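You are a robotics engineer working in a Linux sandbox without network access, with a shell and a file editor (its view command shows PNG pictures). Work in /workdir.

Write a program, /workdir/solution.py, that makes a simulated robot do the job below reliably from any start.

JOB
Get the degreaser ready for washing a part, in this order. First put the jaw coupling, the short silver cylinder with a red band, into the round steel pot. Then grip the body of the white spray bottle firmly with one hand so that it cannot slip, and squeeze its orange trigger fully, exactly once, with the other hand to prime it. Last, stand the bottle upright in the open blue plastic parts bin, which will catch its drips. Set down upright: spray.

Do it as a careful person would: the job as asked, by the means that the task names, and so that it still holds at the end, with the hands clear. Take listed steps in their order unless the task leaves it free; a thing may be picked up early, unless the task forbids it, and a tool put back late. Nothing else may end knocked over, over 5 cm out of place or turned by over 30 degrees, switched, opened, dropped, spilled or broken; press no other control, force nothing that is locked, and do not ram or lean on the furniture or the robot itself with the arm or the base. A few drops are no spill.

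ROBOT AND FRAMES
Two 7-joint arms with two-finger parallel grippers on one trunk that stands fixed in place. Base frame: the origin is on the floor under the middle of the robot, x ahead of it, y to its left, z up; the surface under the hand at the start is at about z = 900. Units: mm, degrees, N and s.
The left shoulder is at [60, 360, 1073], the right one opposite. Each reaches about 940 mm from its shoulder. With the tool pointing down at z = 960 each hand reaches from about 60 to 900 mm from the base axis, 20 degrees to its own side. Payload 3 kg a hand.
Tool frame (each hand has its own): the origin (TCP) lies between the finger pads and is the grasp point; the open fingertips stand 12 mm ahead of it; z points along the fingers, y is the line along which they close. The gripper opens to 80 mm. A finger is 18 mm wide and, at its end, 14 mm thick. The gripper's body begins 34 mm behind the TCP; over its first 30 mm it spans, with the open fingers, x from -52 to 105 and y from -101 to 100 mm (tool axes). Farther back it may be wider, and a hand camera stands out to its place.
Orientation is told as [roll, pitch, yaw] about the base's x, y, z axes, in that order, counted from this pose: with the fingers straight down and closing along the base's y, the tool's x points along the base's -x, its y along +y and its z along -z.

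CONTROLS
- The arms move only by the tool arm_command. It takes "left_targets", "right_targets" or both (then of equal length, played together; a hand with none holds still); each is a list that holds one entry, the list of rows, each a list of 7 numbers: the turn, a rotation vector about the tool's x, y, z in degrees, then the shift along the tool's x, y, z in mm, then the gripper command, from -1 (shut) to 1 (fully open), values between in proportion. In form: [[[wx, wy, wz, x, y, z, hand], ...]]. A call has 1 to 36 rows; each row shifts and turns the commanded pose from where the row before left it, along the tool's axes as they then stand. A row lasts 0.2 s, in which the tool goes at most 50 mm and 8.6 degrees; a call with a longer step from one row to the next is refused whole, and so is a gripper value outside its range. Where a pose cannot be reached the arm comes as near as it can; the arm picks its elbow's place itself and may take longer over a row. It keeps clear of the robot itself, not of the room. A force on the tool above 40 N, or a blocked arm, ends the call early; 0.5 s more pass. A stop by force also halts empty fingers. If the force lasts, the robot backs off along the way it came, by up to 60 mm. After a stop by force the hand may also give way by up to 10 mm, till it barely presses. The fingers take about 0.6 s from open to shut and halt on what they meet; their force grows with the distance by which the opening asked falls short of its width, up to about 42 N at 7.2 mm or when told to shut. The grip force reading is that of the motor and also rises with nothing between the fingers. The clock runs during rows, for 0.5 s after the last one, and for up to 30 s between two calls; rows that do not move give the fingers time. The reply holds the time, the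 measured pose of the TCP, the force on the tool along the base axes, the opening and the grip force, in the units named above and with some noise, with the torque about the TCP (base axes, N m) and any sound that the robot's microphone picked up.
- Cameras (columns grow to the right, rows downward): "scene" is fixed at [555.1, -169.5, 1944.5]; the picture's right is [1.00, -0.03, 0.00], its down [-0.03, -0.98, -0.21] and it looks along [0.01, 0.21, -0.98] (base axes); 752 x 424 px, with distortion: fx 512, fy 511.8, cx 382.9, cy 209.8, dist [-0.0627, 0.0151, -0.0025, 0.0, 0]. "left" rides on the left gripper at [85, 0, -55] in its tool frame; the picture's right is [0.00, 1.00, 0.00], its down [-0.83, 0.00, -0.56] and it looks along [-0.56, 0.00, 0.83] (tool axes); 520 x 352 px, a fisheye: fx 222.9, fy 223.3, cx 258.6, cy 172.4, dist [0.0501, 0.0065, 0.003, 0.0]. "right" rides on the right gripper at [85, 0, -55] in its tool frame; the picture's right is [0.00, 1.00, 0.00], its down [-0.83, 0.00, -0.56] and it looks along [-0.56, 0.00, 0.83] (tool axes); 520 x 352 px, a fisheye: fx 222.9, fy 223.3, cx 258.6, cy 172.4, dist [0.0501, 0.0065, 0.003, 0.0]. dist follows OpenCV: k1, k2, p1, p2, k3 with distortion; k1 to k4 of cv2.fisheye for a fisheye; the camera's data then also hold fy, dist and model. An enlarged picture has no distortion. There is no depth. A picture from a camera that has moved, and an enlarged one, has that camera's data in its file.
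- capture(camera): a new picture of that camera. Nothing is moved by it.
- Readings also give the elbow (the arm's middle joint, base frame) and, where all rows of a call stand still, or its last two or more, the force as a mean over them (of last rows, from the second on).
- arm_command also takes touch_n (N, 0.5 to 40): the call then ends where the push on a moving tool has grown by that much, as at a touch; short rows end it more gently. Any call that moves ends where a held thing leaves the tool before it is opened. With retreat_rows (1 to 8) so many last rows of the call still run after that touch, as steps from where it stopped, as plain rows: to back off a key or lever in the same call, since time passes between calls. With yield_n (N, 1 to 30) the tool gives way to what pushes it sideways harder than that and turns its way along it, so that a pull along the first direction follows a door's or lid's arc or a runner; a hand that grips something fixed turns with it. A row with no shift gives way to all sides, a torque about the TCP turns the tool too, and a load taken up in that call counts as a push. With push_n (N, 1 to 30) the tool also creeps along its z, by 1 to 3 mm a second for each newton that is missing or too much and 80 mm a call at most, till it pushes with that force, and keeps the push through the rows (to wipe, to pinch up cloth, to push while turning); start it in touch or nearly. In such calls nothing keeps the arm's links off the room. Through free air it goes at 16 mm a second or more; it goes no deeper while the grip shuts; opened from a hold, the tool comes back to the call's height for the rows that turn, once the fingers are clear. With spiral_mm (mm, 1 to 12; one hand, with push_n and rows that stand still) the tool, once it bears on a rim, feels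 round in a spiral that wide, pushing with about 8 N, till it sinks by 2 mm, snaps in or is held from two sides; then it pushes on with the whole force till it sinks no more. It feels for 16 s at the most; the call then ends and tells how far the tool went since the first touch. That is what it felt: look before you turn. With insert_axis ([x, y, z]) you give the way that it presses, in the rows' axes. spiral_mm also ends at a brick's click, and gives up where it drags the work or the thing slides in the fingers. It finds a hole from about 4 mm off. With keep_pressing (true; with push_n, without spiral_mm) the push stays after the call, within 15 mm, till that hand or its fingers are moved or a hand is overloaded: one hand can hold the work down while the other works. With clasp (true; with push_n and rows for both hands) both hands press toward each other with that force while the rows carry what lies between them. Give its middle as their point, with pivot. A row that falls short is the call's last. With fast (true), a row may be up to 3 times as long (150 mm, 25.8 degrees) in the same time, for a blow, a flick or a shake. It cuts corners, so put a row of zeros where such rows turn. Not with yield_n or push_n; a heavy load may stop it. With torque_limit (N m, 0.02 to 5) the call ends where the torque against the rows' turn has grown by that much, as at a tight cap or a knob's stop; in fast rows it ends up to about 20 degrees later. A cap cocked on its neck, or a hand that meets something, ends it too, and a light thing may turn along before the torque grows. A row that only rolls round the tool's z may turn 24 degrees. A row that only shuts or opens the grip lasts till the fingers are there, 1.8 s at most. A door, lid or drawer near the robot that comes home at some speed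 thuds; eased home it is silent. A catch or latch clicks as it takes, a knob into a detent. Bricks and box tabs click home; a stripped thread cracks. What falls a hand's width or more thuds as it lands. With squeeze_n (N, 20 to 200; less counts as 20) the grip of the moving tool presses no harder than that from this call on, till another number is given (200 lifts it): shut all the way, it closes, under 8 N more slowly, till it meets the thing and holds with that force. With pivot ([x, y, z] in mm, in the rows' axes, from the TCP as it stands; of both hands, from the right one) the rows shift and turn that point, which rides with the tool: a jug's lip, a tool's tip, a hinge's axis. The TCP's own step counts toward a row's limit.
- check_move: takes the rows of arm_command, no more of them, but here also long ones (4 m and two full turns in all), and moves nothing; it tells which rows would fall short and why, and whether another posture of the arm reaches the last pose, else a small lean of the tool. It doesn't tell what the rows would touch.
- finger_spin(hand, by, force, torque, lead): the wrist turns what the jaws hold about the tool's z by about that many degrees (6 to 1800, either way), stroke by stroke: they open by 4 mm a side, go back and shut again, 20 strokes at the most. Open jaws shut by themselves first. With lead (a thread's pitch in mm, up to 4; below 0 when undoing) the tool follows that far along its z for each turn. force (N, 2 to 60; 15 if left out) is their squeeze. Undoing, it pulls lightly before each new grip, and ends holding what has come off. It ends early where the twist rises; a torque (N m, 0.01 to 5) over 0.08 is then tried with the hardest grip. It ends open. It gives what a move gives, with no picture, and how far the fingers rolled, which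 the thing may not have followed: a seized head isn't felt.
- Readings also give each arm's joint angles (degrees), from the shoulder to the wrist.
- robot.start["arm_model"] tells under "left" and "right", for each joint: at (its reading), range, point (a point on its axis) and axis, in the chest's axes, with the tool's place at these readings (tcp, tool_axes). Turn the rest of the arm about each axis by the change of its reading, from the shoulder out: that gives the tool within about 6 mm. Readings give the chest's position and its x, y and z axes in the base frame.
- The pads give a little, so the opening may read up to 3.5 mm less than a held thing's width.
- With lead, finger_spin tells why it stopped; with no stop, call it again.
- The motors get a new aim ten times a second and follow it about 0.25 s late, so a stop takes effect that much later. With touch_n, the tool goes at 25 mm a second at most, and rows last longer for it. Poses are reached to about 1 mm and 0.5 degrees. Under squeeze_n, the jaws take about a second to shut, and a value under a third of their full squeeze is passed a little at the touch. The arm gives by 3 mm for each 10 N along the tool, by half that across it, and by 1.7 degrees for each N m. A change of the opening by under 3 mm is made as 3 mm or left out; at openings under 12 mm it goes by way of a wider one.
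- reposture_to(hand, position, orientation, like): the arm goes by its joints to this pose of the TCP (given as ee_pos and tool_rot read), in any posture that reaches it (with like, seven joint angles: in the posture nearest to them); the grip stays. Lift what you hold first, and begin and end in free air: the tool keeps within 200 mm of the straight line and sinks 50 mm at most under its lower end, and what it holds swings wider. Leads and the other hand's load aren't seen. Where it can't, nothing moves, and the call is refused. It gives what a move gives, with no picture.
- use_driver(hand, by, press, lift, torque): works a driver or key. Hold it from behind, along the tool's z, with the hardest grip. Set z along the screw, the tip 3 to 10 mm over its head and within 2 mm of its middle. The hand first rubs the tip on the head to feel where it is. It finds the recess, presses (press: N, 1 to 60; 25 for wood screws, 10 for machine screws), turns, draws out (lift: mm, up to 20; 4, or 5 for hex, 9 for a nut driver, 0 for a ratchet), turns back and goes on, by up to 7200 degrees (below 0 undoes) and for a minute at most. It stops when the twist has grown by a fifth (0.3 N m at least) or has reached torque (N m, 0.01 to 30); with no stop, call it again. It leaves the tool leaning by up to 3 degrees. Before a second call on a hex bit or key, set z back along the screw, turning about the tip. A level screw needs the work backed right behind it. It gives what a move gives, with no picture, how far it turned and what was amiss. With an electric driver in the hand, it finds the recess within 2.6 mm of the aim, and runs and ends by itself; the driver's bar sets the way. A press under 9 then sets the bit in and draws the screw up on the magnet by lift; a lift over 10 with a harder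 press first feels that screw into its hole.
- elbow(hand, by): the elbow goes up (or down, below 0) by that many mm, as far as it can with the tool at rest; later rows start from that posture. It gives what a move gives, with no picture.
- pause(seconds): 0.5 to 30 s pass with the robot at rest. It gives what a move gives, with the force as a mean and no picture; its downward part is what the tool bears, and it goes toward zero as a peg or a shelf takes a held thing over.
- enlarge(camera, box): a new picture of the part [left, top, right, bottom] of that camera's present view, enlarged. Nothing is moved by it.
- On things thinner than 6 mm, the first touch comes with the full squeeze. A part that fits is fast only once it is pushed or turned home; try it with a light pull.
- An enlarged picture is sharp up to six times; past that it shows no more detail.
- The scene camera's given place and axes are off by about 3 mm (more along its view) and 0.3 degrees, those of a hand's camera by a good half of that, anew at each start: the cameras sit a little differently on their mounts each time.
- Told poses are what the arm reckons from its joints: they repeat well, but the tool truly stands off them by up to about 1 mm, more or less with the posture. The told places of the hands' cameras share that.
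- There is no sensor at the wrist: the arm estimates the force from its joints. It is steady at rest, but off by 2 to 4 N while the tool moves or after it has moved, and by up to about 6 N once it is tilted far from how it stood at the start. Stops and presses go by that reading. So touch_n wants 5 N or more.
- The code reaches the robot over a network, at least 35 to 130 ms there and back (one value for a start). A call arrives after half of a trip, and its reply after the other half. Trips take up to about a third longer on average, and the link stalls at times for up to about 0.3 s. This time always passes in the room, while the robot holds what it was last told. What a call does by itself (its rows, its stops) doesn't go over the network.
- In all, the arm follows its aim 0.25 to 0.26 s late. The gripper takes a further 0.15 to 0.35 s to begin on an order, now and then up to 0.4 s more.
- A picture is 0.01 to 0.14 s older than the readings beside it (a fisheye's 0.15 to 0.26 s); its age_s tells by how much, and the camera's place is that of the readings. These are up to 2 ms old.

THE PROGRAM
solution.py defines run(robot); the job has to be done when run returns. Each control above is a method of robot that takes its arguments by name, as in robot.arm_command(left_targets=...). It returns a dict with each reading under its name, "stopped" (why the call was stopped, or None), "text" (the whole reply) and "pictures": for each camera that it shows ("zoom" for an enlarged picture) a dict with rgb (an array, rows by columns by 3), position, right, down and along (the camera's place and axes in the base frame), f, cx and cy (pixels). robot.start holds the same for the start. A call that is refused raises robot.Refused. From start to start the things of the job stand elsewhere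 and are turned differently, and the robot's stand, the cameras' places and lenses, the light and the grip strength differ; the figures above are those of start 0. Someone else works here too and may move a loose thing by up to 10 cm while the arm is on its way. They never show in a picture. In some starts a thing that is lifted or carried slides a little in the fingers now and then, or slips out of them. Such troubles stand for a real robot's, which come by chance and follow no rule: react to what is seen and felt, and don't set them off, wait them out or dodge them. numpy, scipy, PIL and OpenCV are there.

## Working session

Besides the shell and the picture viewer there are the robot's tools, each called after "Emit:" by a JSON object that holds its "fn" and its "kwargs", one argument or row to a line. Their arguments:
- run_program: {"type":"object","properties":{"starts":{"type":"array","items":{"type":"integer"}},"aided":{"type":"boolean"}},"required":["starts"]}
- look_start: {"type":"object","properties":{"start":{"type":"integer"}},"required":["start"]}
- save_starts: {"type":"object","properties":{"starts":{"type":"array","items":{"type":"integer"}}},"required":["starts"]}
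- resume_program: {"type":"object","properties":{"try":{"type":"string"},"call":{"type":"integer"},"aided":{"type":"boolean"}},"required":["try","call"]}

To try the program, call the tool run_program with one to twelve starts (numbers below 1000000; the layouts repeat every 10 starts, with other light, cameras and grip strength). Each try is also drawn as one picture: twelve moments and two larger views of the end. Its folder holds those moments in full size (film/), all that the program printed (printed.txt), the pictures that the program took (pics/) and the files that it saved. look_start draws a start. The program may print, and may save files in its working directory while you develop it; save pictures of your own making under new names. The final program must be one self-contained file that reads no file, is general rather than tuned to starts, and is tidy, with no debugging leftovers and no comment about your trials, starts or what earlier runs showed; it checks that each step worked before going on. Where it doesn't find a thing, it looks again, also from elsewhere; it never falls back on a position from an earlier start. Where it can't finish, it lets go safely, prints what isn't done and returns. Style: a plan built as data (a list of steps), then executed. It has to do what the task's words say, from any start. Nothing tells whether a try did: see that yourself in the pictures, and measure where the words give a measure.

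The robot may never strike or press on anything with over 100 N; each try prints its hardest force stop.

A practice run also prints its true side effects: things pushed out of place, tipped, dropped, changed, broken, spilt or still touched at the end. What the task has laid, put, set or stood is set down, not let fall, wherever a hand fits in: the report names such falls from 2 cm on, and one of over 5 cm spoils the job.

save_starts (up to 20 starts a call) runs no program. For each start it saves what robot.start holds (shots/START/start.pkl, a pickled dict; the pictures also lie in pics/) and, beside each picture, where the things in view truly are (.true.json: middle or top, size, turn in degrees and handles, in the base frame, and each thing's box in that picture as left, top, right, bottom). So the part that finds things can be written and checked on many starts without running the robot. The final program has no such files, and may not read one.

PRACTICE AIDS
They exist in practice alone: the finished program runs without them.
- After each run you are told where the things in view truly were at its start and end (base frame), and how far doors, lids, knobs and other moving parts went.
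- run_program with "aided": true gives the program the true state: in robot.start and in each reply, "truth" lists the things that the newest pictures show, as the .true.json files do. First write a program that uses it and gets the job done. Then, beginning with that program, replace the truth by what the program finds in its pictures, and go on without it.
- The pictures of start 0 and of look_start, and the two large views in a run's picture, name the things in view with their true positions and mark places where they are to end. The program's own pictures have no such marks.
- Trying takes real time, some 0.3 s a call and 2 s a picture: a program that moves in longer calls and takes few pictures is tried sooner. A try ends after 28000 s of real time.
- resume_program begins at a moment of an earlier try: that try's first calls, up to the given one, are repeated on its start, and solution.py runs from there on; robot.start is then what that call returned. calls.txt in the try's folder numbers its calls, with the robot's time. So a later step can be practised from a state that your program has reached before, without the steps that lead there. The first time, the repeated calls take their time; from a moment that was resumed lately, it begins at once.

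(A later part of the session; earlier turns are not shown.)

Emit:
{"fn": "run_program", "kwargs": {
  "starts": [0,2,4,5,6,7,9],
  "aided": true
}}

```text
start 0: the program ran to its end; ended at 346 s after 236 calls; force stops 0; side effects: none; picture: runs/010_start0/film.png
truly, at the start (base frame, mm): jaw coupling middle [775.0, -229.0, 928.0], turned 113.0 degrees; oil pot middle [574.0, 49.0, 940.0], turned -29.0 degrees; degreaser spray middle [752.0, 116.0, 1035.0], turned 1.0 degrees; degreaser spray trigger middle [715.0, 115.0, 1125.0], turned to -0.0 degrees (shut 0.0, open 20.0); blue parts bin top [635.0, 256.0, 904.0], turned -98.0 degrees; blue parts bin middle [635.0, 256.0, 945.0], turned -98.0 degrees; belt pulley middle [591.0, -320.0, 915.0], turned -93.0 degrees; sponge middle [420.0, -220.0, 916.0]; housing blank middle [400.0, 220.0, 915.0], turned -93.0 degrees; housing blank middle [400.0, 100.0, 915.0], turned -86.0 degrees; housing blank middle [400.0, -20.0, 915.0], turned -79.0 degrees; bow shackle middle [520.0, -506.0, 910.0], turned -86.0 degrees
truly, at the end (base frame, mm): jaw coupling middle [573.0, 46.0, 934.0], turned 135.0 degrees; oil pot middle [574.0, 47.0, 940.0], turned -27.0 degrees; degreaser spray middle [638.0, 259.0, 1039.0], turned -46.0 degrees; degreaser spray trigger middle [612.0, 285.0, 1129.0], turned to -0.0 degrees (shut 0.0, open 20.0); bow shackle middle [400.0, -506.0, 910.0], turned -93.0 degrees; housing blank middle [400.0, 220.0, 915.0], turned -93.0 degrees; bow shackle middle [520.0, -506.0, 910.0], turned -86.0 degrees; sponge middle [420.0, -220.0, 916.0]
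truly, parts that move: degreaser spray trigger turns from 0 (shut) to 20 (open) degrees: -0 at the start, -0 to 20 on the way, -0 at the end; main bench screw drawer slides from 0 (shut) to 400 (open) mm: 0 at the start, 0 to 0 on the way, 0 at the end
Done: put the jaw coupling into the pot
Done: hold the bottle and squeeze its trigger once
Done: stand the bottle in the bin

start 2: the program ran to its end; ended at 354 s after 229 calls; force stops 0; side effects: none; picture: runs/010_start2/film.png
truly, at the start (base frame, mm): jaw coupling middle [705.0, -166.0, 928.0], turned -61.0 degrees; oil pot middle [559.0, 322.0, 940.0], turned 90.0 degrees; degreaser spray middle [818.0, -140.0, 1035.0], turned -99.0 degrees; degreaser spray trigger middle [824.0, -103.0, 1125.0], turned to -0.0 degrees (shut 0.0, open 20.0); blue parts bin top [702.0, 117.0, 904.0], turned -20.0 degrees; belt pulley middle [600.0, -321.0, 915.0], turned -93.0 degrees; bow shackle middle [470.0, -456.0, 910.0], turned -86.0 degrees; blue parts bin middle [702.0, 117.0, 945.0], turned -20.0 degrees; sponge middle [370.0, -170.0, 916.0]; bow shackle middle [350.0, -456.0, 910.0], turned -93.0 degrees; housing blank middle [350.0, 270.0, 915.0], turned -93.0 degrees; hand file middle [750.0, -450.0, 911.0], turned -93.0 degrees; housing blank middle [350.0, 150.0, 915.0], turned -86.0 degrees
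truly, at the end (base frame, mm): jaw coupling middle [566.0, 320.0, 934.0], turned -15.0 degrees; oil pot middle [559.0, 322.0, 940.0], turned 90.0 degrees; degreaser spray middle [701.0, 129.0, 1039.0], turned -90.0 degrees; degreaser spray trigger middle [701.0, 166.0, 1129.0], turned to -0.0 degrees (shut 0.0, open 20.0); blue parts bin top [702.0, 117.0, 904.0], turned -20.0 degrees; bow shackle middle [350.0, -456.0, 910.0], turned -93.0 degrees; housing blank middle [350.0, 270.0, 915.0], turned -93.0 degrees; bow shackle middle [470.0, -456.0, 910.0], turned -86.0 degrees
truly, parts that move: degreaser spray trigger turns from 0 (shut) to 20 (open) degrees: -0 at the start, -0 to 20 on the way, -0 at the end
Done: put the jaw coupling into the pot
Done: hold the bottle and squeeze its trigger once
Done: stand the bottle in the bin

start 4: the program ran to its end; ended at 421 s after 276 calls; force stops 1, the hardest at 40 N; side effects: none; picture: runs/010_start4/film.png
truly, at the start (base frame, mm): jaw coupling middle [713.0, -268.0, 928.0], turned -34.0 degrees; oil pot middle [631.0, -39.0, 940.0], turned -26.0 degrees; degreaser spray middle [792.0, -142.0, 1035.0], turned -75.0 degrees; degreaser spray trigger middle [783.0, -106.0, 1125.0], turned to -0.0 degrees (shut 0.0, open 20.0); blue parts bin top [849.0, 167.0, 904.0], turned 77.0 degrees; belt pulley middle [600.0, -399.0, 915.0], turned -93.0 degrees; sponge middle [370.0, -220.0, 916.0]; bow shackle middle [470.0, -506.0, 910.0], turned -86.0 degrees; blue parts bin middle [849.0, 167.0, 945.0], turned 77.0 degrees; hand file middle [750.0, -500.0, 911.0], turned -93.0 degrees
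truly, at the end (base frame, mm): jaw coupling middle [632.0, -38.0, 934.0], turned -45.0 degrees; oil pot middle [631.0, -39.0, 940.0], turned -26.0 degrees; degreaser spray middle [849.0, 167.0, 1039.0], turned 153.0 degrees; degreaser spray trigger middle [882.0, 150.0, 1129.0], turned to -0.0 degrees (shut 0.0, open 20.0); bow shackle middle [350.0, -506.0, 910.0], turned -93.0 degrees; bow shackle middle [470.0, -506.0, 910.0], turned -86.0 degrees; housing blank middle [350.0, 220.0, 915.0], turned -93.0 degrees; sponge middle [370.0, -220.0, 916.0]
truly, parts that move: degreaser spray trigger turns from 0 (shut) to 20 (open) degrees: -0 at the start, -0 to 20 on the way, -0 at the end
Done: put the jaw coupling into the pot
Done: hold the bottle and squeeze its trigger once
Done: stand the bottle in the bin

start 5: the program ran to its end; ended at 475 s after 320 calls; force stops 0; side effects: none; picture: runs/010_start5/film.png
truly, at the start (base frame, mm): jaw coupling middle [633.0, -123.0, 928.0], turned -78.0 degrees; oil pot middle [642.0, 31.0, 940.0], turned 53.0 degrees; degreaser spray middle [758.0, -119.0, 1035.0], turned -178.0 degrees; degreaser spray trigger middle [795.0, -118.0, 1125.0], turned to -0.0 degrees (shut 0.0, open 20.0); blue parts bin top [812.0, 240.0, 904.0], turned -160.0 degrees; housing blank middle [400.0, 220.0, 915.0], turned -93.0 degrees; sponge middle [420.0, -220.0, 916.0]; housing blank middle [400.0, 100.0, 915.0], turned -86.0 degrees; belt pulley middle [650.0, -406.0, 915.0], turned -93.0 degrees; blue parts bin middle [812.0, 240.0, 945.0], turned -160.0 degrees; bow shackle middle [520.0, -506.0, 910.0], turned -86.0 degrees
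truly, at the end (base frame, mm): jaw coupling middle [642.0, 24.0, 934.0], turned -16.0 degrees; oil pot middle [642.0, 26.0, 940.0], turned 52.0 degrees; degreaser spray middle [809.0, 241.0, 1039.0], turned -80.0 degrees; degreaser spray trigger middle [803.0, 277.0, 1129.0], turned to -0.0 degrees (shut 0.0, open 20.0); bow shackle middle [400.0, -506.0, 910.0], turned -93.0 degrees; housing blank middle [400.0, 220.0, 915.0], turned -93.0 degrees; bow shackle middle [520.0, -506.0, 910.0], turned -86.0 degrees; sponge middle [420.0, -220.0, 916.0]
truly, parts that move: degreaser spray trigger turns from 0 (shut) to 20 (open) degrees: -0 at the start, -0 to 20 on the way, -0 at the end; main bench screw drawer slides from 0 (shut) to 400 (open) mm: 0 at the start, 0 to 0 on the way, 0 at the end
Done: put the jaw coupling into the pot
Done: hold the bottle and squeeze its trigger once
Done: stand the bottle in the bin

start 6: the program ran to its end; ended at 640 s after 371 calls; force stops 0; side effects: degreaser tipped; bench sponge was pushed out of place; degreaser was dropped, not set down; picture: runs/010_start6/film.png
truly, at the start (base frame, mm): jaw coupling middle [773.0, -247.0, 928.0], turned -154.0 degrees; oil pot middle [523.0, -22.0, 940.0], turned 19.0 degrees; degreaser spray middle [721.0, 122.0, 1035.0], turned -177.0 degrees; degreaser spray trigger middle [758.0, 124.0, 1125.0], turned to -0.0 degrees (shut 0.0, open 20.0); blue parts bin top [502.0, 312.0, 904.0], turned -168.0 degrees; blue parts bin middle [502.0, 312.0, 945.0], turned -168.0 degrees; sponge middle [370.0, -220.0, 916.0]; housing blank middle [350.0, -20.0, 915.0], turned -79.0 degrees; housing blank middle [350.0, 220.0, 915.0], turned -93.0 degrees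; belt pulley middle [600.0, -261.0, 915.0], turned -93.0 degrees; housing blank middle [350.0, 100.0, 915.0], turned -86.0 degrees
truly, at the end (base frame, mm): jaw coupling middle [527.0, -28.0, 934.0], turned -54.0 degrees; oil pot middle [526.0, -29.0, 940.0], turned 24.0 degrees; degreaser spray middle [331.0, -237.0, 927.0], turned -178.0 degrees; degreaser spray trigger middle [365.0, -145.0, 925.0], turned to -0.0 degrees (shut 0.0, open 20.0); blue parts bin top [502.0, 312.0, 904.0], turned -168.0 degrees; bow shackle middle [350.0, -506.0, 910.0], turned -93.0 degrees; bow shackle middle [470.0, -506.0, 910.0], turned -86.0 degrees; housing blank middle [350.0, 220.0, 915.0], turned -93.0 degrees; blue parts bin middle [502.0, 312.0, 945.0], turned -168.0 degrees
truly, parts that move: degreaser spray trigger turns from 0 (shut) to 20 (open) degrees: -0 at the start, -0 to -0 on the way, -0 at the end
Done: put the jaw coupling into the pot
Setback: the bottle doesn't stand where it was set down
Setback: not found: bottle
Setback: not found: bottle
Setback: not found: bottle
Setback: not found: bottle
Setback: not found: bottle
Setback: not found: bottle
Setback: not found: bottle
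Setback: not found: bottle
Setback: not found: bottle
Setback: not found: bottle
Not done: hold the bottle and squeeze its trigger once
Not done: stand the bottle in the bin

start 7: the program ran to its end; ended at 301 s after 204 calls; force stops 0; side effects: none; picture: runs/010_start7/film.png
truly, at the start (base frame, mm): jaw coupling middle [749.0, -318.0, 928.0], turned -164.0 degrees; oil pot middle [695.0, -194.0, 940.0], turned -6.0 degrees; degreaser spray middle [574.0, -213.0, 1035.0], turned 121.0 degrees; degreaser spray trigger middle [593.0, -245.0, 1125.0], turned to -0.0 degrees (shut 0.0, open 20.0); blue parts bin top [718.0, 249.0, 904.0], turned 144.0 degrees; housing blank middle [400.0, 100.0, 915.0], turned -86.0 degrees; housing blank middle [400.0, -20.0, 915.0], turned -79.0 degrees; sponge middle [420.0, -220.0, 916.0]; bow shackle middle [520.0, -506.0, 910.0], turned -86.0 degrees; belt pulley middle [650.0, -472.0, 915.0], turned -93.0 degrees; housing blank middle [400.0, 220.0, 915.0], turned -93.0 degrees; blue parts bin middle [718.0, 249.0, 945.0], turned 144.0 degrees; bow shackle middle [400.0, -506.0, 910.0], turned -93.0 degrees
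truly, at the end (base frame, mm): jaw coupling middle [691.0, -193.0, 934.0], turned -105.0 degrees; oil pot middle [695.0, -194.0, 940.0], turned -6.0 degrees; degreaser spray middle [721.0, 256.0, 1039.0], turned -157.0 degrees; degreaser spray trigger middle [754.0, 271.0, 1129.0], turned to -0.0 degrees (shut 0.0, open 20.0); bow shackle middle [400.0, -506.0, 910.0], turned -93.0 degrees; housing blank middle [400.0, 220.0, 915.0], turned -93.0 degrees; bow shackle middle [520.0, -506.0, 910.0], turned -86.0 degrees; sponge middle [420.0, -220.0, 916.0]
truly, parts that move: degreaser spray trigger turns from 0 (shut) to 20 (open) degrees: -0 at the start, -0 to 20 on the way, -0 at the end; main bench screw drawer slides from 0 (shut) to 400 (open) mm: 0 at the start, 0 to 0 on the way, 0 at the end; main bench gauge drawer slides from 0 (shut) to 400 (open) mm: 0 at the start, 0 to 0 on the way, 0 at the end
Done: put the jaw coupling into the pot
Done: hold the bottle and squeeze its trigger once
Done: stand the bottle in the bin

start 9: the program ran to its end; ended at 2816 s after 1726 calls; force stops 0; side effects: none; picture: runs/010_start9/film.png
truly, at the start (base frame, mm): jaw coupling middle [770.0, -253.0, 928.0], turned -48.0 degrees; oil pot middle [469.0, 163.0, 940.0], turned 77.0 degrees; degreaser spray middle [706.0, -118.0, 1035.0], turned -170.0 degrees; degreaser spray trigger middle [743.0, -111.0, 1125.0], turned to -0.0 degrees (shut 0.0, open 20.0); blue parts bin top [675.0, 209.0, 904.0], turned -15.0 degrees; belt pulley middle [600.0, -253.0, 915.0], turned -93.0 degrees; blue parts bin middle [675.0, 209.0, 945.0], turned -15.0 degrees; sponge middle [370.0, -270.0, 916.0]; housing blank middle [350.0, 170.0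, 915.0], turned -93.0 degrees; hand file middle [750.0, -550.0, 911.0], turned -93.0 degrees; housing blank middle [350.0, -70.0, 915.0], turned -79.0 degrees; housing blank middle [350.0, 50.0, 915.0], turned -86.0 degrees
truly, at the end (base frame, mm): jaw coupling middle [459.0, 148.0, 934.0], turned 30.0 degrees; oil pot middle [458.0, 151.0, 940.0], turned 83.0 degrees; degreaser spray middle [530.0, -148.0, 1035.0], turned -180.0 degrees; degreaser spray trigger middle [566.0, -147.0, 1125.0], turned to -0.0 degrees (shut 0.0, open 20.0); blue parts bin top [675.0, 209.0, 904.0], turned -15.0 degrees; belt pulley middle [600.0, -253.0, 915.0], turned -93.0 degrees; sponge middle [370.0, -270.0, 916.0]; housing blank middle [350.0, -70.0, 915.0], turned -79.0 degrees; bow shackle middle [470.0, -556.0, 910.0], turned -86.0 degrees; bow shackle middle [350.0, -556.0, 910.0], turned -93.0 degrees; hand file middle [750.0, -550.0, 911.0], turned -93.0 degrees; housing blank middle [350.0, 50.0, 915.0], turned -86.0 degrees
truly, parts that move: degreaser spray trigger turns from 0 (shut) to 20 (open) degrees: -0 at the start, -0 to -0 on the way, -0 at the end
Setback: the coupling is no longer where it was
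Setback: found no place to set the coupling down
Setback: found no place to set the coupling down
Setback: found no place to set the coupling down
Setback: found no place to set the coupling down
Not done: put the jaw coupling into the pot
Not done: hold the bottle and squeeze its trigger once
Not done: stand the bottle in the bin
```

```bash
cd /workdir; grep -v "move " runs/010_start6/log.txt | head -70 | cut -c1-200
```

```text
[ 10     9] survey coupling [770.0, -246.0, 900.0, 0.0] err [-3.2, 1.4, -0.0, 0.0] tilt 0
[ 10     9] survey pot [521.0, -22.0, 900.0, 0.0] err [-2.2, 0.3, 0.0, 0.0] tilt 0
[ 10     9] survey bottle [719.0, 123.0, 900.0, 3.0] err [0.8, 1.5, 0.0, 0.1] tilt 0
[ 10     9] survey bin [500.0, 311.0, 900.0, 102.0] err [-1.8, -0.6, 0.0, 0.4] tilt 0
[ 10     9]   cpu 5.1 joints [[-4.0, -52.0, -6.0, 129.0, -5.0, 103.0, -9.0], [11.0, -54.0, -13.0, 129.0, -11.0, 104.0, 0.0]]
[ 10     9] CARRY coupling right (0, 53, 0, 75) [770.0, -246.0, 900.0, -15.0] -> [521.0, -22.0, 906.0, 30.0] pot
[ 16    23] track right coupling True [772.0, -246.0, 900.0, 0.0] err [-1.1, 0.5, -0.0, 0.0] tilt 0 tcp z 1065.7
[ 19    27] track right coupling True [771.0, -246.0, 900.0, 0.0] err [-1.5, 0.6, -0.0, 0.0] tilt 0 tcp z 1001.5
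[ 20    31] feel right left 0.2 z 955.9 w 80.0 [-1.5, 0.9, 0.8]
[ 22    32] track right coupling True [772.0, -246.0, 900.0, 0.0] err [-0.9, 0.7, -0.0, 0.0] tilt 0 tcp z 956.0
[ 23    34] shut right 53.2 37.1
[ 26    42] shut right 37.9 37.0
[ 30    53] track right pot True [521.0, -23.0, 900.0, 0.0] err [-1.6, -1.1, 0.0, 0.0] tilt 0 tcp z 1067.0
[ 33    56] track right pot True [521.0, -23.0, 900.0, 0.0] err [-1.5, -1.0, 0.0, 0.0] tilt 0 tcp z 1046.1
[ 35    63] feel right left 1.8 z 966.2 w 37.9 [-1.3, -0.2, -4.6]
[ 37    64] track right pot True [528.0, -24.0, 900.0, 0.0] err [5.1, -1.9, 0.0, 0.0] tilt 0 tcp z 966.2
[ 41    70] track right coupling True [523.0, -22.0, 906.0, 0.0] err [-0.8, -1.3, 0.0, 0.0] tilt 0 tcp z 1075.6
[ 43    72] track right pot True [521.0, -23.0, 900.0, 0.0] err [-0.8, -0.8, 0.0, 0.0] tilt 0 tcp z 1075.6
[ 52    79] survey pot [519.0, -21.0, 900.0, 0.0] err [-2.6, 0.8, 0.0, 0.0] tilt 0
[ 52    79] survey bottle [719.0, 123.0, 900.0, 3.0] err [0.7, 1.1, 0.0, 0.2] tilt 0
[ 52    79] survey bin [501.0, 311.0, 900.0, 102.0] err [-1.1, -0.8, 0.0, -0.3] tilt 0
[ 52    79]   cpu 4.5 joints [[-4.0, -52.0, -6.0, 129.0, -5.0, 103.0, -9.0], [19.0, -56.0, -17.0, 128.0, -14.0, 106.0, 6.0]]
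[ 52    79] PRINT Done: put the jaw coupling into the pot
[ 52    79] CARRY bottle left (0, 190, -75, 20) [719.0, 123.0, 900.0, 3.0] -> [705.0, -15.0, 900.0, 20.0] None
[ 58    97] track left bottle True [718.0, 115.0, 900.0, 5.0] err [0.4, -6.5, 0.0, 2.2] tilt 0 tcp z 1121.4
[ 61   100] track left bottle True [718.0, 117.0, 900.0, 4.0] err [0.1, -4.7, 0.0, 1.0] tilt 0 tcp z 1110.1
[ 64   103] track left bottle True [718.0, 117.0, 900.0, 3.0] err [0.4, -4.6, 0.0, -0.1] tilt 0 tcp z 1099.9
[ 67   106] track left bottle True [718.0, 118.0, 900.0, 3.0] err [-0.3, -3.7, 0.0, -0.2] tilt 0 tcp z 1090.4
[ 68   108] feel left left 0.7 z 1084.5 w 58.0 [0.8, -1.0, -1.6]
[ 70   109] track left bottle True [718.0, 118.0, 900.0, 3.0] err [-0.3, -4.0, 0.0, 0.1] tilt 0 tcp z 1084.5
[ 73   114] shut left 30.1 36.8
[ 78   122] feel left left 11.4 z 1094.4 w 29.5 [2.5, -2.3, -5.4]
[ 82   128] track left bottle True [707.0, -18.0, 900.0, 28.0] err [2.4, -7.1, 0.0, 3.4] tilt 0 tcp z 1131.7
[ 92   136] survey pot [519.0, -22.0, 900.0, 0.0] err [-2.7, 0.3, -0.0, 0.0] tilt 0
[ 92   136] survey bottle [702.0, -9.0, 900.0, 24.0] err [-2.5, 2.0, -0.0, -0.6] tilt 0
[ 92   136] survey bin [500.0, 311.0, 900.0, 102.0] err [-1.6, -1.3, -0.0, 0.2] tilt 0
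[ 92   136]   cpu 5.3 joints [[-7.0, -52.0, -4.0, 129.0, -4.0, 102.0, -11.0], [19.0, -56.0, -17.0, 128.0, -14.0, 106.0, 6.0]]
[ 92   136] CARRY bottle right (0, 190, 75, 20) [702.0, -9.0, 900.0, 24.0] -> [480.0, 120.0, 900.0, 40.0] None
[ 99   159] track right bottle True [704.0, -10.0, 900.0, 23.0] err [0.2, 1.4, -0.0, -2.4] tilt 0 tcp z 1120.9
[102   161] track right bottle True [704.0, -9.0, 900.0, 22.0] err [0.2, 2.2, -0.0, -3.1] tilt 0 tcp z 1110.0
[105   164] track right bottle True [705.0, -10.0, 900.0, 24.0] err [0.9, 0.8, -0.0, -1.0] tilt 0 tcp z 1099.1
[108   167] track right bottle True [705.0, -12.0, 900.0, 25.0] err [0.6, -1.0, -0.0, 0.5] tilt 0 tcp z 1090.4
[109   169] feel right left 1.0 z 1085.0 w 57.9 [0.0, -4.6, -0.2]
[111   170] track right bottle True [705.0, -12.0, 900.0, 26.0] err [0.6, -0.8, -0.0, 0.9] tilt 0 tcp z 1085.0
[115   176] shut right 30.3 36.2
[120   185] feel right left 26.2 z 1109.2 w 32.7 [-0.7, -1.3, -4.3]
[124   191] track right bottle False [481.0, 121.0, 900.0, 40.0] err [-20.2, 86.0, -15.0, -0.2] tilt 17 tcp z 1145.1
[124   191] PRINT Setback: the bottle doesn't stand where it was set down
[128   193] changes True [('pot', 'err [-4.7, 2.3, -0.0, 0.0] tilt 0'), ('bottle', 'err [43.3, -54.0, -15.0, -55.2] tilt 17'), ('bin', 'err [-1.6, -1.3, -0.0, 0.2] tilt 0')]
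[131   204] heard: thud
[151   245] PRINT Setback: not found: bottle
[155   248] changes False [('pot', 'err [-6.7, 7.3, -0.0, 0.0] tilt 0'), ('bottle', 'err [216.0, 217.2, 5.0, -17.2] tilt 91'), ('bin', 'err [-1.6, -1.3, -0.0, 0.2] tilt 0')]
[175   288] PRINT Setback: not found: bottle
[179   291] changes False [('pot', 'err [-6.7, 7.3, -0.0, 0.0] tilt 0'), ('bottle', 'err [216.0, 217.2, 5.0, -17.2] tilt 91'), ('bin', 'err [-1.6, -1.3, -0.0, 0.2] tilt 0')]
[199   332] PRINT Setback: not found: bottle
[203   335] changes False [('pot', 'err [-6.7, 7.3, -0.0, 0.0] tilt 0'), ('bottle', 'err [216.0, 217.2, 5.0, -17.2] tilt 91'), ('bin', 'err [-1.6, -1.3, -0.0, 0.2] tilt 0')]
[223   376] PRINT Setback: not found: bottle
[227   379] changes False [('pot', 'err [-6.7, 7.3, -0.0, 0.0] tilt 0'), ('bottle', 'err [216.0, 217.2, 5.0, -17.2] tilt 91'), ('bin', 'err [-1.6, -1.3, -0.0, 0.2] tilt 0')]
[247   418] PRINT Setback: not found: bottle
[251   421] changes False [('pot', 'err [-6.7, 7.3, -0.0, 0.0] tilt 0'), ('bottle', 'err [216.0, 217.2, 5.0, -17.2] tilt 91'), ('bin', 'err [-1.6, -1.3, -0.0, 0.2] tilt 0')]
[271   461] PRINT Setback: not found: bottle
[275   464] changes False [('pot', 'err [-6.7, 7.3, -0.0, 0.0] tilt 0'), ('bottle', 'err [216.0, 217.2, 5.0, -17.2] tilt 91'), ('bin', 'err [-1.6, -1.3, -0.0, 0.2] tilt 0')]
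[295   504] PRINT Setback: not found: bottle
[299   507] changes False [('pot', 'err [-6.7, 7.3, -0.0, 0.0] tilt 0'), ('bottle', 'err [216.0, 217.2, 5.0, -17.2] tilt 91'), ('bin', 'err [-1.6, -1.3, -0.0, 0.2] tilt 0')]
[319   548] PRINT Setback: not found: bottle
[323   551] changes False [('pot', 'err [-6.7, 7.3, -0.0, 0.0] tilt 0'), ('bottle', 'err [216.0, 217.2, 5.0, -17.2] tilt 91'), ('bin', 'err [-1.6, -1.3, -0.0, 0.2] tilt 0')]
[343   591] PRINT Setback: not found: bottle
[347   594] changes False [('pot', 'err [-6.7, 7.3, -0.0, 0.0] tilt 0'), ('bottle', 'err [216.0, 217.2, 5.0, -17.2] tilt 91'), ('bin', 'err [-1.6, -1.3, -0.0, 0.2] tilt 0')]
[367   636] PRINT Setback: not found: bottle
[371   639] changes False [('pot', 'err [-6.7, 7.3, -0.0, 0.0] tilt 0'), ('bottle', 'err [216.0, 217.2, 5.0, -17.2] tilt 91'), ('bin', 'err [-1.6, -1.3, -0.0, 0.2] tilt 0')]
```

View /workdir/runs/010_start6/film.png

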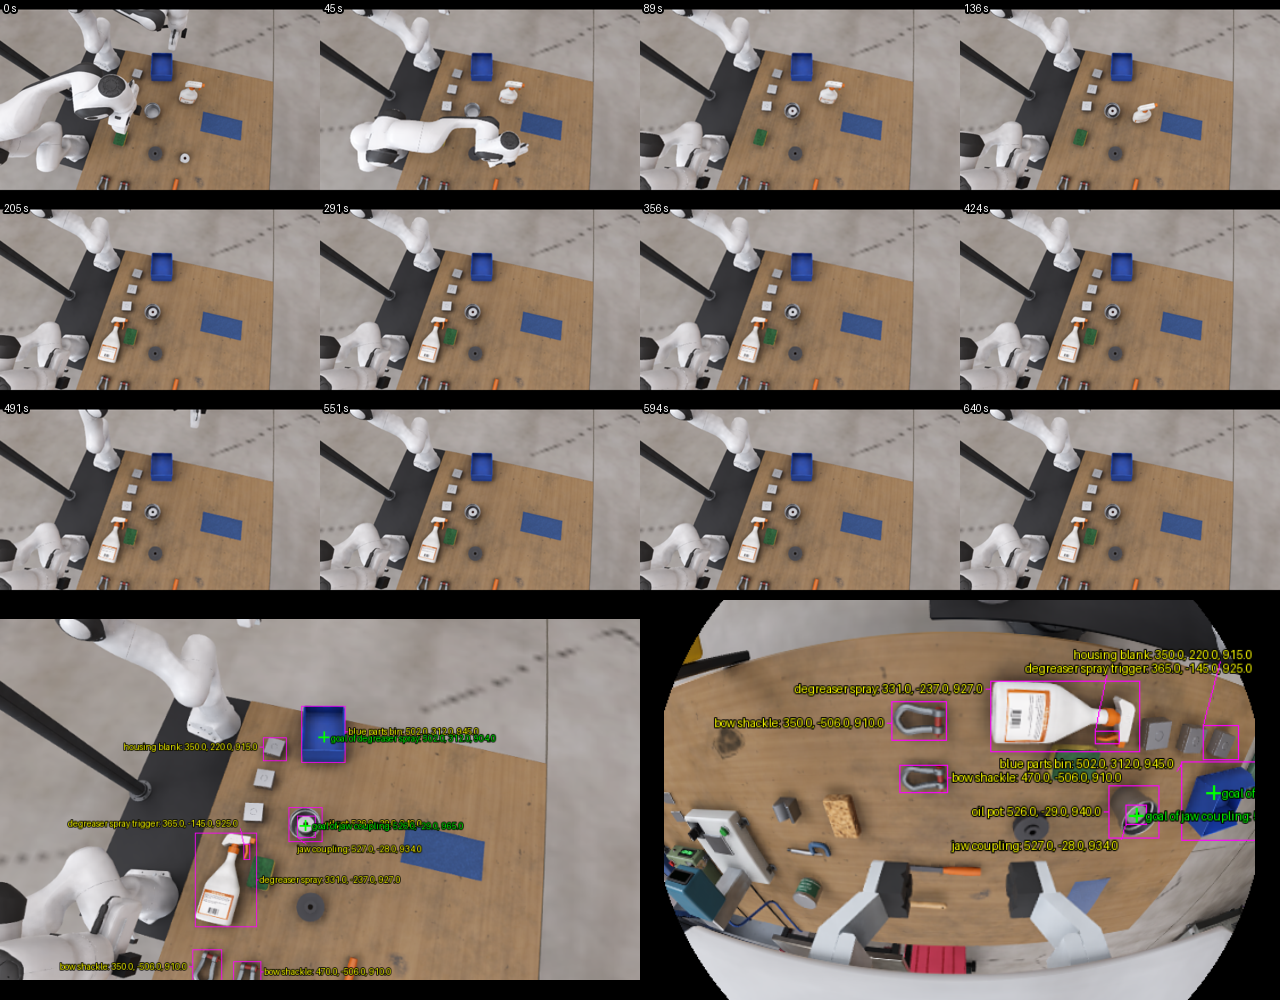

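```bash
cd /workdir; sed -n '/CARRY bottle left/,/thud/p' runs/010_start6/log.txt | grep -v survey | cut -c1-200; sed -n 112,132p runs/010_start6/calls.txt | cut -c1-250; ls runs/010_start6 runs/010_start6/film
```

```text
[ 52    79] CARRY bottle left (0, 190, -75, 20) [719.0, 123.0, 900.0, 3.0] -> [705.0, -15.0, 900.0, 20.0] None
[ 54    92] move left [430.0, 419.0, 1251.0, -31.0, 69.0] off 0.8 dq 0.0 w 58.0
[ 55    94] move left [619.0, 288.0, 1222.0, -70.0, 48.0] off 0.4 dq 2.0 w 58.0
[ 56    96] move left [686.0, 224.0, 1122.0, -72.0, 20.0] off 0.5 dq 3.0 w 58.0
[ 58    97] track left bottle True [718.0, 115.0, 900.0, 5.0] err [0.4, -6.5, 0.0, 2.2] tilt 0 tcp z 1121.4
[ 61   100] track left bottle True [718.0, 117.0, 900.0, 4.0] err [0.1, -4.7, 0.0, 1.0] tilt 0 tcp z 1110.1
[ 64   103] track left bottle True [718.0, 117.0, 900.0, 3.0] err [0.4, -4.6, 0.0, -0.1] tilt 0 tcp z 1099.9
[ 67   106] track left bottle True [718.0, 118.0, 900.0, 3.0] err [-0.3, -3.7, 0.0, -0.2] tilt 0 tcp z 1090.4
[ 68   108] feel left left 0.7 z 1084.5 w 58.0 [0.8, -1.0, -1.6]
[ 70   109] track left bottle True [718.0, 118.0, 900.0, 3.0] err [-0.3, -4.0, 0.0, 0.1] tilt 0 tcp z 1084.5
[ 73   114] shut left 30.1 36.8
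[ 76   118] move left [708.0, 36.0, 1113.0, -62.0, 20.0] off 0.9 dq 1.0 w 29.7
[ 78   122] feel left left 11.4 z 1094.4 w 29.5 [2.5, -2.3, -5.4]
[ 80   127] move left [644.0, 73.0, 1132.0, -55.0, 20.0] off 1.4 dq 1.0 w 40.6
[ 82   128] track left bottle True [707.0, -18.0, 900.0, 28.0] err [2.4, -7.1, 0.0, 3.4] tilt 0 tcp z 1131.7
[ 83   130] move left [598.0, 143.0, 1164.0, -51.0, 33.0] off 0.9 dq 2.0 w 40.6
[ 84   133] move left [410.0, 308.0, 1241.0, -14.0, 70.0] off 0.4 dq 0.0 w 40.6
[ 85   135] move left [300.0, 430.0, 1290.0, 0.0, 90.0] off 0.6 dq 0.0 w 40.6
[ 92   136]   cpu 5.3 joints [[-7.0, -52.0, -4.0, 129.0, -4.0, 102.0, -11.0], [19.0, -56.0, -17.0, 128.0, -14.0, 106.0, 6.0]]
[ 92   136] CARRY bottle right (0, 190, 75, 20) [702.0, -9.0, 900.0, 24.0] -> [480.0, 120.0, 900.0, 40.0] None
[ 94   151] move right [505.0, -283.0, 1209.0, 48.0, 56.0] off 0.9 dq 0.0 w 57.9
[ 95   153] move right [613.0, -193.0, 1165.0, 76.0, 36.0] off 1.8 dq 2.0 w 57.9
[ 96   156] move right [719.0, -114.0, 1122.0, 99.0, 20.0] off 1.7 dq 1.0 w 57.9
[ 99   159] track right bottle True [704.0, -10.0, 900.0, 23.0] err [0.2, 1.4, -0.0, -2.4] tilt 0 tcp z 1120.9
[102   161] track right bottle True [704.0, -9.0, 900.0, 22.0] err [0.2, 2.2, -0.0, -3.1] tilt 0 tcp z 1110.0
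[105   164] track right bottle True [705.0, -10.0, 900.0, 24.0] err [0.9, 0.8, -0.0, -1.0] tilt 0 tcp z 1099.1
[108   167] track right bottle True [705.0, -12.0, 900.0, 25.0] err [0.6, -1.0, -0.0, 0.5] tilt 0 tcp z 1090.4
[109   169] feel right left 1.0 z 1085.0 w 57.9 [0.0, -4.6, -0.2]
[111   170] track right bottle True [705.0, -12.0, 900.0, 26.0] err [0.6, -0.8, -0.0, 0.9] tilt 0 tcp z 1085.0
[115   176] shut right 30.3 36.2
[117   180] move right [613.0, 97.0, 1113.0, 101.0, 20.0] off 1.1 dq 1.0 w 32.7
[118   182] move right [543.0, 110.0, 1113.0, 99.0, 20.0] off 1.0 dq 1.0 w 32.7
[119   184] move right [481.0, 117.0, 1113.0, 115.0, 20.0] off 0.6 dq 0.0 w 32.7
[120   185] feel right left 26.2 z 1109.2 w 32.7 [-0.7, -1.3, -4.3]
[122   190] move right [525.0, 24.0, 1147.0, 115.0, 20.0] off 2.0 dq 0.0 w 40.8
[124   191] track right bottle False [481.0, 121.0, 900.0, 40.0] err [-20.2, 86.0, -15.0, -0.2] tilt 17 tcp z 1145.1
[124   191] PRINT Setback: the bottle doesn't stand where it was set down
[128   193] changes True [('pot', 'err [-4.7, 2.3, -0.0, 0.0] tilt 0'), ('bottle', 'err [43.3, -54.0, -15.0, -55.2] tilt 17'), ('bin', 'err [-1.6, -1.3, -0.0, 0.2] tilt 0')]
[129   200] move right [414.0, -170.0, 1269.0, 55.0, 60.0] off 1.9 dq 1.0 w 40.6
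[130   203] move right [357.0, -333.0, 1278.0, 20.0, 81.0] off 0.9 dq 1.0 w 40.6
[131   204] heard: thud
112 171.3 s arm_command
113 172.9 s arm_command
114 174.1 s arm_command
115 176.3 s arm_command
116 177.7 s arm_command
117 180.1 s arm_command
118 181.7 s arm_command
119 183.5 s arm_command
120 185.1 s arm_command
121 186.7 s arm_command
122 189.9 s arm_command
123 191.0 s pause
124 191.1 s capture
125 192.7 s pause
126 192.7 s capture
127 192.9 s capture
128 193.0 s capture
129 200.3 s arm_command
130 202.7 s arm_command
131 204.3 s arm_command
132 205.4 s pause
runs/010_start6:
calls.txt
film
film.png
log.txt
pics
pics.pkl
printed.txt
solution.py

runs/010_start6/film:
00_0s.png
01_45s.png
02_89s.png
03_136s.png
04_205s.png
05_291s.png
06_356s.png
07_424s.png
08_491s.png
09_551s.png
10_594s.png
11_640s.png
```

```bash
cd /workdir; grep -v "move " runs/010_start9/log.txt | head -150 | cut -c1-170 | grep -v "survey b"
```

```text
[ 10    10] survey coupling [770.0, -255.0, 900.0, 0.0] err [-0.4, -1.6, 0.0, 0.0] tilt 0
[ 10    10] survey pot [468.0, 163.0, 900.0, 0.0] err [-0.9, -0.2, 0.0, 0.0] tilt 0
[ 10    10]   cpu 4.2 joints [[-0.0, -52.0, -8.0, 129.0, -6.0, 103.0, -7.0], [1.0, -52.0, -8.0, 129.0, -7.0, 103.0, -6.0]]
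[ 10    10] CARRY coupling right (0, 53, 0, 75) [770.0, -255.0, 900.0, 75.0] -> [468.0, 163.0, 906.0, 120.0] pot
[ 15    24] track right coupling True [769.0, -252.0, 900.0, 0.0] err [-0.8, 1.0, 0.0, 0.0] tilt 0 tcp z 1065.8
[ 18    28] track right coupling False [769.0, -252.0, 900.0, 0.0] err [83.2, -30.0, 0.0, 0.0] tilt 0 tcp z 1001.0
[ 18    28] PRINT Setback: the coupling is no longer where it was
[ 23    31] changes True [('coupling', 'err [-1.1, 0.7, 0.0, 0.0] tilt 0'), ('pot', 'err [-0.9, -0.2, 0.0, 0.0] tilt 0'), ('bottle', 'err [1.6, 0.3, -0.0, -0.5] tilt 0'),
[ 32    42] survey coupling [684.0, -223.0, 900.0, 0.0] err [-2.2, -0.9, 0.0, 0.0] tilt 0
[ 32    42] survey pot [468.0, 163.0, 900.0, 0.0] err [-0.9, -0.2, -0.0, 0.0] tilt 0
[ 32    42]   cpu 4.2 joints [[-1.0, -52.0, -8.0, 129.0, -6.0, 103.0, -7.0], [-8.0, -52.0, -4.0, 129.0, -3.0, 102.0, -11.0]]
[ 32    42] CARRY coupling right (0, 53, 0, 75) [684.0, -223.0, 900.0, 45.0] -> [468.0, 163.0, 906.0, 120.0] pot
[ 37    54] track right coupling True [686.0, -220.0, 900.0, 0.0] err [-0.1, 2.2, 0.0, 0.0] tilt 0 tcp z 1066.3
[ 40    58] track right coupling True [684.0, -221.0, 900.0, 0.0] err [-1.5, 1.3, 0.0, 0.0] tilt 0 tcp z 1001.1
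[ 41    62] feel right left 0.6 z 955.5 w 80.0 [2.3, 0.2, 2.2]
[ 43    63] track right coupling True [688.0, -218.0, 900.0, 0.0] err [1.6, 3.9, 0.0, 0.0] tilt 0 tcp z 955.7
[ 45    67] shut right 38.0 43.0
[ 51    81] track right pot True [467.0, 163.0, 900.0, 0.0] err [-1.8, -0.1, -0.0, 0.0] tilt 0 tcp z 1067.0
[ 54    84] track right pot True [467.0, 163.0, 900.0, 0.0] err [-1.7, -0.0, -0.0, 0.0] tilt 0 tcp z 1045.9
[ 56    92] feel right left 0.5 z 964.9 w 38.0 [2.5, 1.1, -2.4]
[ 58    93] track right pot False [467.0, 163.0, 900.0, 0.0] err [-1.7, -0.0, -0.0, 0.0] tilt 0 tcp z 964.9
[ 63    98] changes False [('pot', 'err [-1.7, -0.0, -0.0, 0.0] tilt 0')]
[ 68   107] track right pot True [467.0, 163.0, 900.0, 0.0] err [-2.1, -0.4, -0.0, 0.0] tilt 0 tcp z 1067.8
[ 71   110] track right pot True [467.0, 163.0, 900.0, 0.0] err [-2.0, -0.3, -0.0, 0.0] tilt 0 tcp z 1045.1
[ 73   118] feel right left 1.2 z 966.0 w 38.0 [1.0, -1.1, -4.3]
[ 75   119] track right pot False [467.0, 163.0, 900.0, 0.0] err [-2.0, 0.7, -0.0, 0.0] tilt 0 tcp z 965.5
[ 80   124] changes False [('pot', 'err [-2.0, 0.7, -0.0, 0.0] tilt 0')]
[ 86   134] track right pot True [467.0, 162.0, 900.0, 0.0] err [-1.9, 0.3, -0.0, 0.0] tilt 0 tcp z 1066.8
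[ 89   137] track right pot True [467.0, 162.0, 900.0, 0.0] err [-1.8, 0.4, -0.0, 0.0] tilt 0 tcp z 1046.2
[ 91   145] feel right left 1.9 z 965.7 w 38.0 [0.2, 0.2, -3.4]
[ 93   146] track right pot False [467.0, 162.0, 900.0, 0.0] err [-0.8, 0.4, -0.0, 0.0] tilt 0 tcp z 965.8
[ 98   150] changes False [('pot', 'err [-0.8, 0.4, -0.0, 0.0] tilt 0')]
[104   171] feel right left 8.8 z 956.6 w 38.0 [0.1, 0.6, -3.0]
[108   177] track right coupling True [686.0, -219.0, 900.0, 0.0] err [-0.1, 2.2, 0.0, 0.0] tilt 0 tcp z 1066.4
[122   197] survey coupling [681.0, -218.0, 900.0, 0.0] err [-5.1, 2.8, 0.0, 0.0] tilt 0
[122   197] survey pot [467.0, 161.0, 900.0, 0.0] err [-0.9, -0.6, 0.0, 0.0] tilt 0
[122   197]   cpu 6.0 joints [[-1.0, -52.0, -8.0, 129.0, -6.0, 103.0, -7.0], [-7.0, -52.0, -4.0, 129.0, -4.0, 103.0, -11.0]]
[122   197] CARRY coupling right (0, 53, 0, 75) [681.0, -218.0, 900.0, 45.0] -> [467.0, 161.0, 906.0, 120.0] pot
[128   207] track right coupling True [686.0, -219.0, 900.0, 0.0] err [-0.0, 2.4, 0.0, 0.0] tilt 0 tcp z 1066.3
[131   210] track right coupling True [685.0, -219.0, 900.0, 0.0] err [-1.4, 1.5, 0.0, 0.0] tilt 0 tcp z 1001.2
[132   215] feel right left 0.4 z 955.9 w 79.9 [1.9, 1.5, 0.4]
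[134   216] track right coupling True [688.0, -216.0, 900.0, 0.0] err [2.2, 4.6, 0.0, 0.0] tilt 0 tcp z 956.0
[136   219] shut right 38.0 43.3
[142   233] track right pot True [466.0, 162.0, 900.0, 0.0] err [-1.8, -0.5, 0.0, 0.0] tilt 0 tcp z 1065.7
[145   236] track right pot True [466.0, 162.0, 900.0, 0.0] err [-1.7, -0.4, 0.0, 0.0] tilt 0 tcp z 1046.6
[147   244] feel right left 1.0 z 964.6 w 38.0 [-1.7, 2.3, -3.6]
[149   245] track right pot False [466.0, 162.0, 900.0, 0.0] err [-0.7, 1.6, 0.0, 0.0] tilt 0 tcp z 964.9
[154   250] changes False [('pot', 'err [-0.7, 1.6, 0.0, 0.0] tilt 0')]
[160   260] track right pot True [465.0, 160.0, 900.0, 0.0] err [-1.6, 0.2, 0.0, 0.0] tilt 0 tcp z 1067.7
[163   263] track right pot True [466.0, 160.0, 900.0, 0.0] err [-1.5, 0.3, 0.0, 0.0] tilt 0 tcp z 1046.1
[165   271] feel right left 0.8 z 965.3 w 38.0 [2.0, 1.8, -2.1]
[167   272] track right pot False [466.0, 160.0, 900.0, 0.0] err [-0.5, 1.3, 0.0, 0.0] tilt 0 tcp z 965.3
[172   276] changes False [('pot', 'err [-0.5, 1.3, 0.0, 0.0] tilt 0')]
[177   286] track right pot True [465.0, 159.0, 900.0, 0.0] err [-1.4, 0.4, 0.0, 0.0] tilt 0 tcp z 1066.7
[180   289] track right pot True [465.0, 160.0, 900.0, 0.0] err [-1.3, 0.5, 0.0, 0.0] tilt 0 tcp z 1046.4
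[182   297] feel right left 0.2 z 965.0 w 38.0 [0.0, 1.7, -2.3]
[184   298] track right pot False [465.0, 160.0, 900.0, 0.0] err [-1.3, 0.5, 0.0, 0.0] tilt 0 tcp z 965.0
[189   302] changes False [('pot', 'err [-1.3, 0.5, 0.0, 0.0] tilt 0')]
[194   316] feel right left 104.1 z 1052.0 w 38.0 [1.2, 1.3, -5.2]
[195   317] PRINT Setback: found no place to set the coupling down
[197   328] feel right left 194.7 z 955.5 w 38.0 [0.7, 1.5, -4.4]
[203   334] changes False [('coupling', 'err [4.2, 4.6, 0.0, 0.0] tilt 0'), ('pot', 'err [-1.3, 0.5, 0.0, 0.0] tilt 0'), ('bottle', 'err [1.3, 0.7, -0.0, 0.1] tilt 0'), (
[213   344] survey coupling [681.0, -220.0, 900.0, 0.0] err [-2.6, 0.7, 0.0, 0.0] tilt 0
[213   344] survey pot [465.0, 159.0, 900.0, 0.0] err [-0.9, 0.3, 0.0, 0.0] tilt 0
[213   344]   cpu 5.3 joints [[-1.0, -52.0, -8.0, 129.0, -6.0, 103.0, -7.0], [-7.0, -52.0, -4.0, 129.0, -4.0, 102.0, -10.0]]
[213   344] CARRY coupling right (0, 53, 0, 75) [681.0, -220.0, 900.0, 45.0] -> [465.0, 159.0, 906.0, 120.0] pot
[220   360] track right coupling True [684.0, -219.0, 900.0, 0.0] err [0.5, 2.3, 0.0, 0.0] tilt 0 tcp z 1066.0
[223   364] track right coupling True [683.0, -220.0, 900.0, 0.0] err [-0.9, 1.4, 0.0, 0.0] tilt 0 tcp z 1001.3
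[224   368] feel right left 0.4 z 955.8 w 79.9 [0.5, 2.8, -1.3]
[226   369] track right coupling True [686.0, -217.0, 900.0, 0.0] err [2.2, 4.0, 0.0, 0.0] tilt 0 tcp z 955.9
[228   373] shut right 38.0 43.0
[234   387] track right pot True [464.0, 159.0, 900.0, 0.0] err [-1.8, -0.1, 0.0, 0.0] tilt 0 tcp z 1067.0
[237   390] track right pot True [464.0, 159.0, 900.0, 0.0] err [-2.2, -0.0, 0.0, 0.0] tilt 0 tcp z 1045.6
[239   398] feel right left 0.8 z 965.4 w 38.0 [-1.6, 0.5, -3.7]
[241   399] track right pot False [464.0, 159.0, 900.0, 0.0] err [-2.2, -0.0, 0.0, 0.0] tilt 0 tcp z 965.5
[246   403] changes False [('pot', 'err [-2.2, -0.0, 0.0, 0.0] tilt 0')]
[251   413] track right pot True [464.0, 159.0, 900.0, 0.0] err [-1.6, -0.4, 0.0, 0.0] tilt 0 tcp z 1066.9
[254   415] track right pot True [464.0, 159.0, 900.0, 0.0] err [-2.0, -0.3, 0.0, 0.0] tilt 0 tcp z 1046.5
[256   424] feel right left 0.7 z 964.9 w 38.0 [1.1, 1.9, -4.5]
[258   425] track right pot False [464.0, 159.0, 900.0, 0.0] err [0.0, 0.7, 0.0, 0.0] tilt 0 tcp z 964.9
[263   429] changes False [('pot', 'err [0.0, 0.7, 0.0, 0.0] tilt 0')]
[268   439] track right pot True [462.0, 158.0, 900.0, 0.0] err [-1.9, -0.2, 0.0, 0.0] tilt 0 tcp z 1065.9
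[271   441] track right pot True [462.0, 158.0, 900.0, 0.0] err [-1.8, 0.4, 0.0, 0.0] tilt 0 tcp z 1045.7
[273   450] feel right left 1.5 z 964.6 w 38.0 [1.0, -0.9, -6.7]
[275   451] track right pot False [462.0, 158.0, 900.0, 0.0] err [-1.8, 0.4, 0.0, 0.0] tilt 0 tcp z 964.6
[280   455] changes False [('pot', 'err [-1.8, 0.4, 0.0, 0.0] tilt 0')]
[285   474] feel right left 20.5 z 968.4 w 38.0 [1.2, 0.3, -6.4]
[289   480] track right coupling True [682.0, -220.0, 900.0, 0.0] err [0.6, 2.2, 0.0, 0.0] tilt 0 tcp z 1077.9
[299   487] survey coupling [679.0, -221.0, 900.0, 0.0] err [-2.3, 0.6, 0.0, 0.0] tilt 0
[299   487] survey pot [463.0, 157.0, 900.0, 0.0] err [-0.9, -0.6, 0.0, 0.0] tilt 0
[299   487]   cpu 5.1 joints [[-1.0, -52.0, -8.0, 129.0, -6.0, 103.0, -7.0], [-7.0, -52.0, -5.0, 129.0, -4.0, 102.0, -11.0]]
[299   487] CARRY coupling right (0, 53, 0, 75) [679.0, -221.0, 900.0, 45.0] -> [463.0, 157.0, 906.0, 120.0] pot
[306   503] track right coupling True [682.0, -219.0, 900.0, 0.0] err [0.8, 2.7, 0.0, 0.0] tilt 0 tcp z 1066.2
[309   506] track right coupling True [681.0, -220.0, 900.0, 0.0] err [-0.1, 1.8, 0.0, 0.0] tilt 0 tcp z 1001.3
[310   511] feel right left 0.8 z 955.3 w 79.9 [0.7, -1.5, -0.1]
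[312   512] track right coupling True [684.0, -218.0, 900.0, 0.0] err [3.0, 4.4, 0.0, 0.0] tilt 0 tcp z 955.5
[314   516] shut right 38.0 43.1
[320   530] track right pot True [463.0, 158.0, 900.0, 0.0] err [-1.3, 0.0, 0.0, 0.0] tilt 0 tcp z 1067.3
[323   532] track right pot True [462.0, 158.0, 900.0, 0.0] err [-1.7, 0.1, 0.0, 0.0] tilt 0 tcp z 1045.9
[325   540] feel right left 0.4 z 964.8 w 38.0 [0.3, 0.8, -2.5]
[327   542] track right pot False [462.0, 158.0, 900.0, 0.0] err [-1.7, 0.1, 0.0, 0.0] tilt 0 tcp z 964.8
[332   546] changes False [('pot', 'err [-1.7, 0.1, 0.0, 0.0] tilt 0')]
[337   556] track right pot True [462.0, 158.0, 900.0, 0.0] err [-1.6, -0.3, 0.0, 0.0] tilt 0 tcp z 1066.7
[340   558] track right pot True [462.0, 158.0, 900.0, 0.0] err [-1.5, -0.2, 0.0, 0.0] tilt 0 tcp z 1046.1
[342   566] feel right left 1.7 z 966.0 w 38.0 [2.0, -0.6, -5.2]
[344   568] track right pot False [462.0, 158.0, 900.0, 0.0] err [-1.5, -0.2, 0.0, 0.0] tilt 0 tcp z 966.0
[349   572] changes False [('pot', 'err [-1.5, -0.2, 0.0, 0.0] tilt 0')]
[354   582] track right pot True [462.0, 157.0, 900.0, 0.0] err [-1.9, -0.6, 0.0, 0.0] tilt 0 tcp z 1066.8
[357   584] track right pot True [462.0, 158.0, 900.0, 0.0] err [-2.3, -0.5, 0.0, 0.0] tilt 0 tcp z 1045.9
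[359   592] feel right left 0.5 z 965.0 w 38.0 [1.4, 0.2, -3.8]
[361   593] track right pot False [462.0, 158.0, 900.0, 0.0] err [-1.3, 0.5, 0.0, 0.0] tilt 0 tcp z 964.9
[366   598] changes False [('pot', 'err [-1.3, 0.5, 0.0, 0.0] tilt 0')]
[372   618] feel right left 8.0 z 955.9 w 38.0 [1.0, -0.7, -3.2]
[376   624] track right coupling True [681.0, -219.0, 900.0, 0.0] err [1.1, 2.3, 0.0, 0.0] tilt 0 tcp z 1065.6
[386   632] survey coupling [676.0, -221.0, 900.0, 0.0] err [-3.9, 0.3, -0.0, 0.0] tilt 0
[386   632] survey pot [463.0, 157.0, 900.0, 0.0] err [0.1, -0.1, -0.0, 0.0] tilt 0
[386   632]   cpu 5.6 joints [[-1.0, -52.0, -8.0, 129.0, -6.0, 103.0, -7.0], [-6.0, -52.0, -5.0, 129.0, -4.0, 103.0, -10.0]]
[386   632] CARRY coupling right (0, 53, 0, 75) [676.0, -221.0, 900.0, 45.0] -> [463.0, 157.0, 906.0, 120.0] pot
[393   648] track right coupling True [681.0, -219.0, 900.0, 0.0] err [0.7, 2.4, -0.0, 0.0] tilt 0 tcp z 1066.4
[396   652] track right coupling True [680.0, -220.0, 900.0, 0.0] err [-0.2, 1.5, -0.0, 0.0] tilt 0 tcp z 1001.0
[397   656] feel right left 1.0 z 955.2 w 79.9 [1.0, 0.1, -1.2]
[399   658] track right coupling True [682.0, -217.0, 900.0, 0.0] err [2.4, 4.1, -0.0, 0.0] tilt 0 tcp z 955.4
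[401   661] shut right 38.0 42.7
[407   675] track right pot True [462.0, 157.0, 900.0, 0.0] err [-1.3, 0.0, -0.0, 0.0] tilt 0 tcp z 1066.0
[410   678] track right pot True [462.0, 157.0, 900.0, 0.0] err [-1.2, 0.1, -0.0, 0.0] tilt 0 tcp z 1045.9
[412   686] feel right left 0.9 z 965.7 w 38.0 [-0.3, 2.1, -6.8]
[414   687] track right pot False [462.0, 157.0, 900.0, 0.0] err [-1.2, 0.1, -0.0, 0.0] tilt 0 tcp z 965.8
[419   691] changes False [('pot', 'err [-1.2, 0.1, -0.0, 0.0] tilt 0')]
[425   702] track right pot True [461.0, 157.0, 900.0, 0.0] err [-1.6, 0.2, -0.0, 0.0] tilt 0 tcp z 1067.6
[428   704] track right pot True [462.0, 157.0, 900.0, 0.0] err [-1.5, -0.2, -0.0, 0.0] tilt 0 tcp z 1046.3
[430   712] feel right left 0.9 z 964.6 w 38.0 [0.7, 0.3, -3.4]
[432   714] track right pot False [462.0, 157.0, 900.0, 0.0] err [-0.5, 0.8, -0.0, 0.0] tilt 0 tcp z 964.7
[437   718] changes False [('pot', 'err [-0.5, 0.8, -0.0, 0.0] tilt 0')]
[443   728] track right pot True [461.0, 156.0, 900.0, 0.0] err [-1.4, 0.4, -0.0, 0.0] tilt 0 tcp z 1067.5
[446   731] track right pot True [461.0, 157.0, 900.0, 0.0] err [-1.3, 0.5, -0.0, 0.0] tilt 0 tcp z 1045.7
[448   739] feel right left 0.9 z 964.4 w 38.0 [0.2, 0.6, -2.6]
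[450   740] track right pot False [461.0, 157.0, 900.0, 0.0] err [-1.3, 0.5, -0.0, 0.0] tilt 0 tcp z 964.4
[455   745] changes False [('pot', 'err [-1.3, 0.5, -0.0, 0.0] tilt 0')]
```

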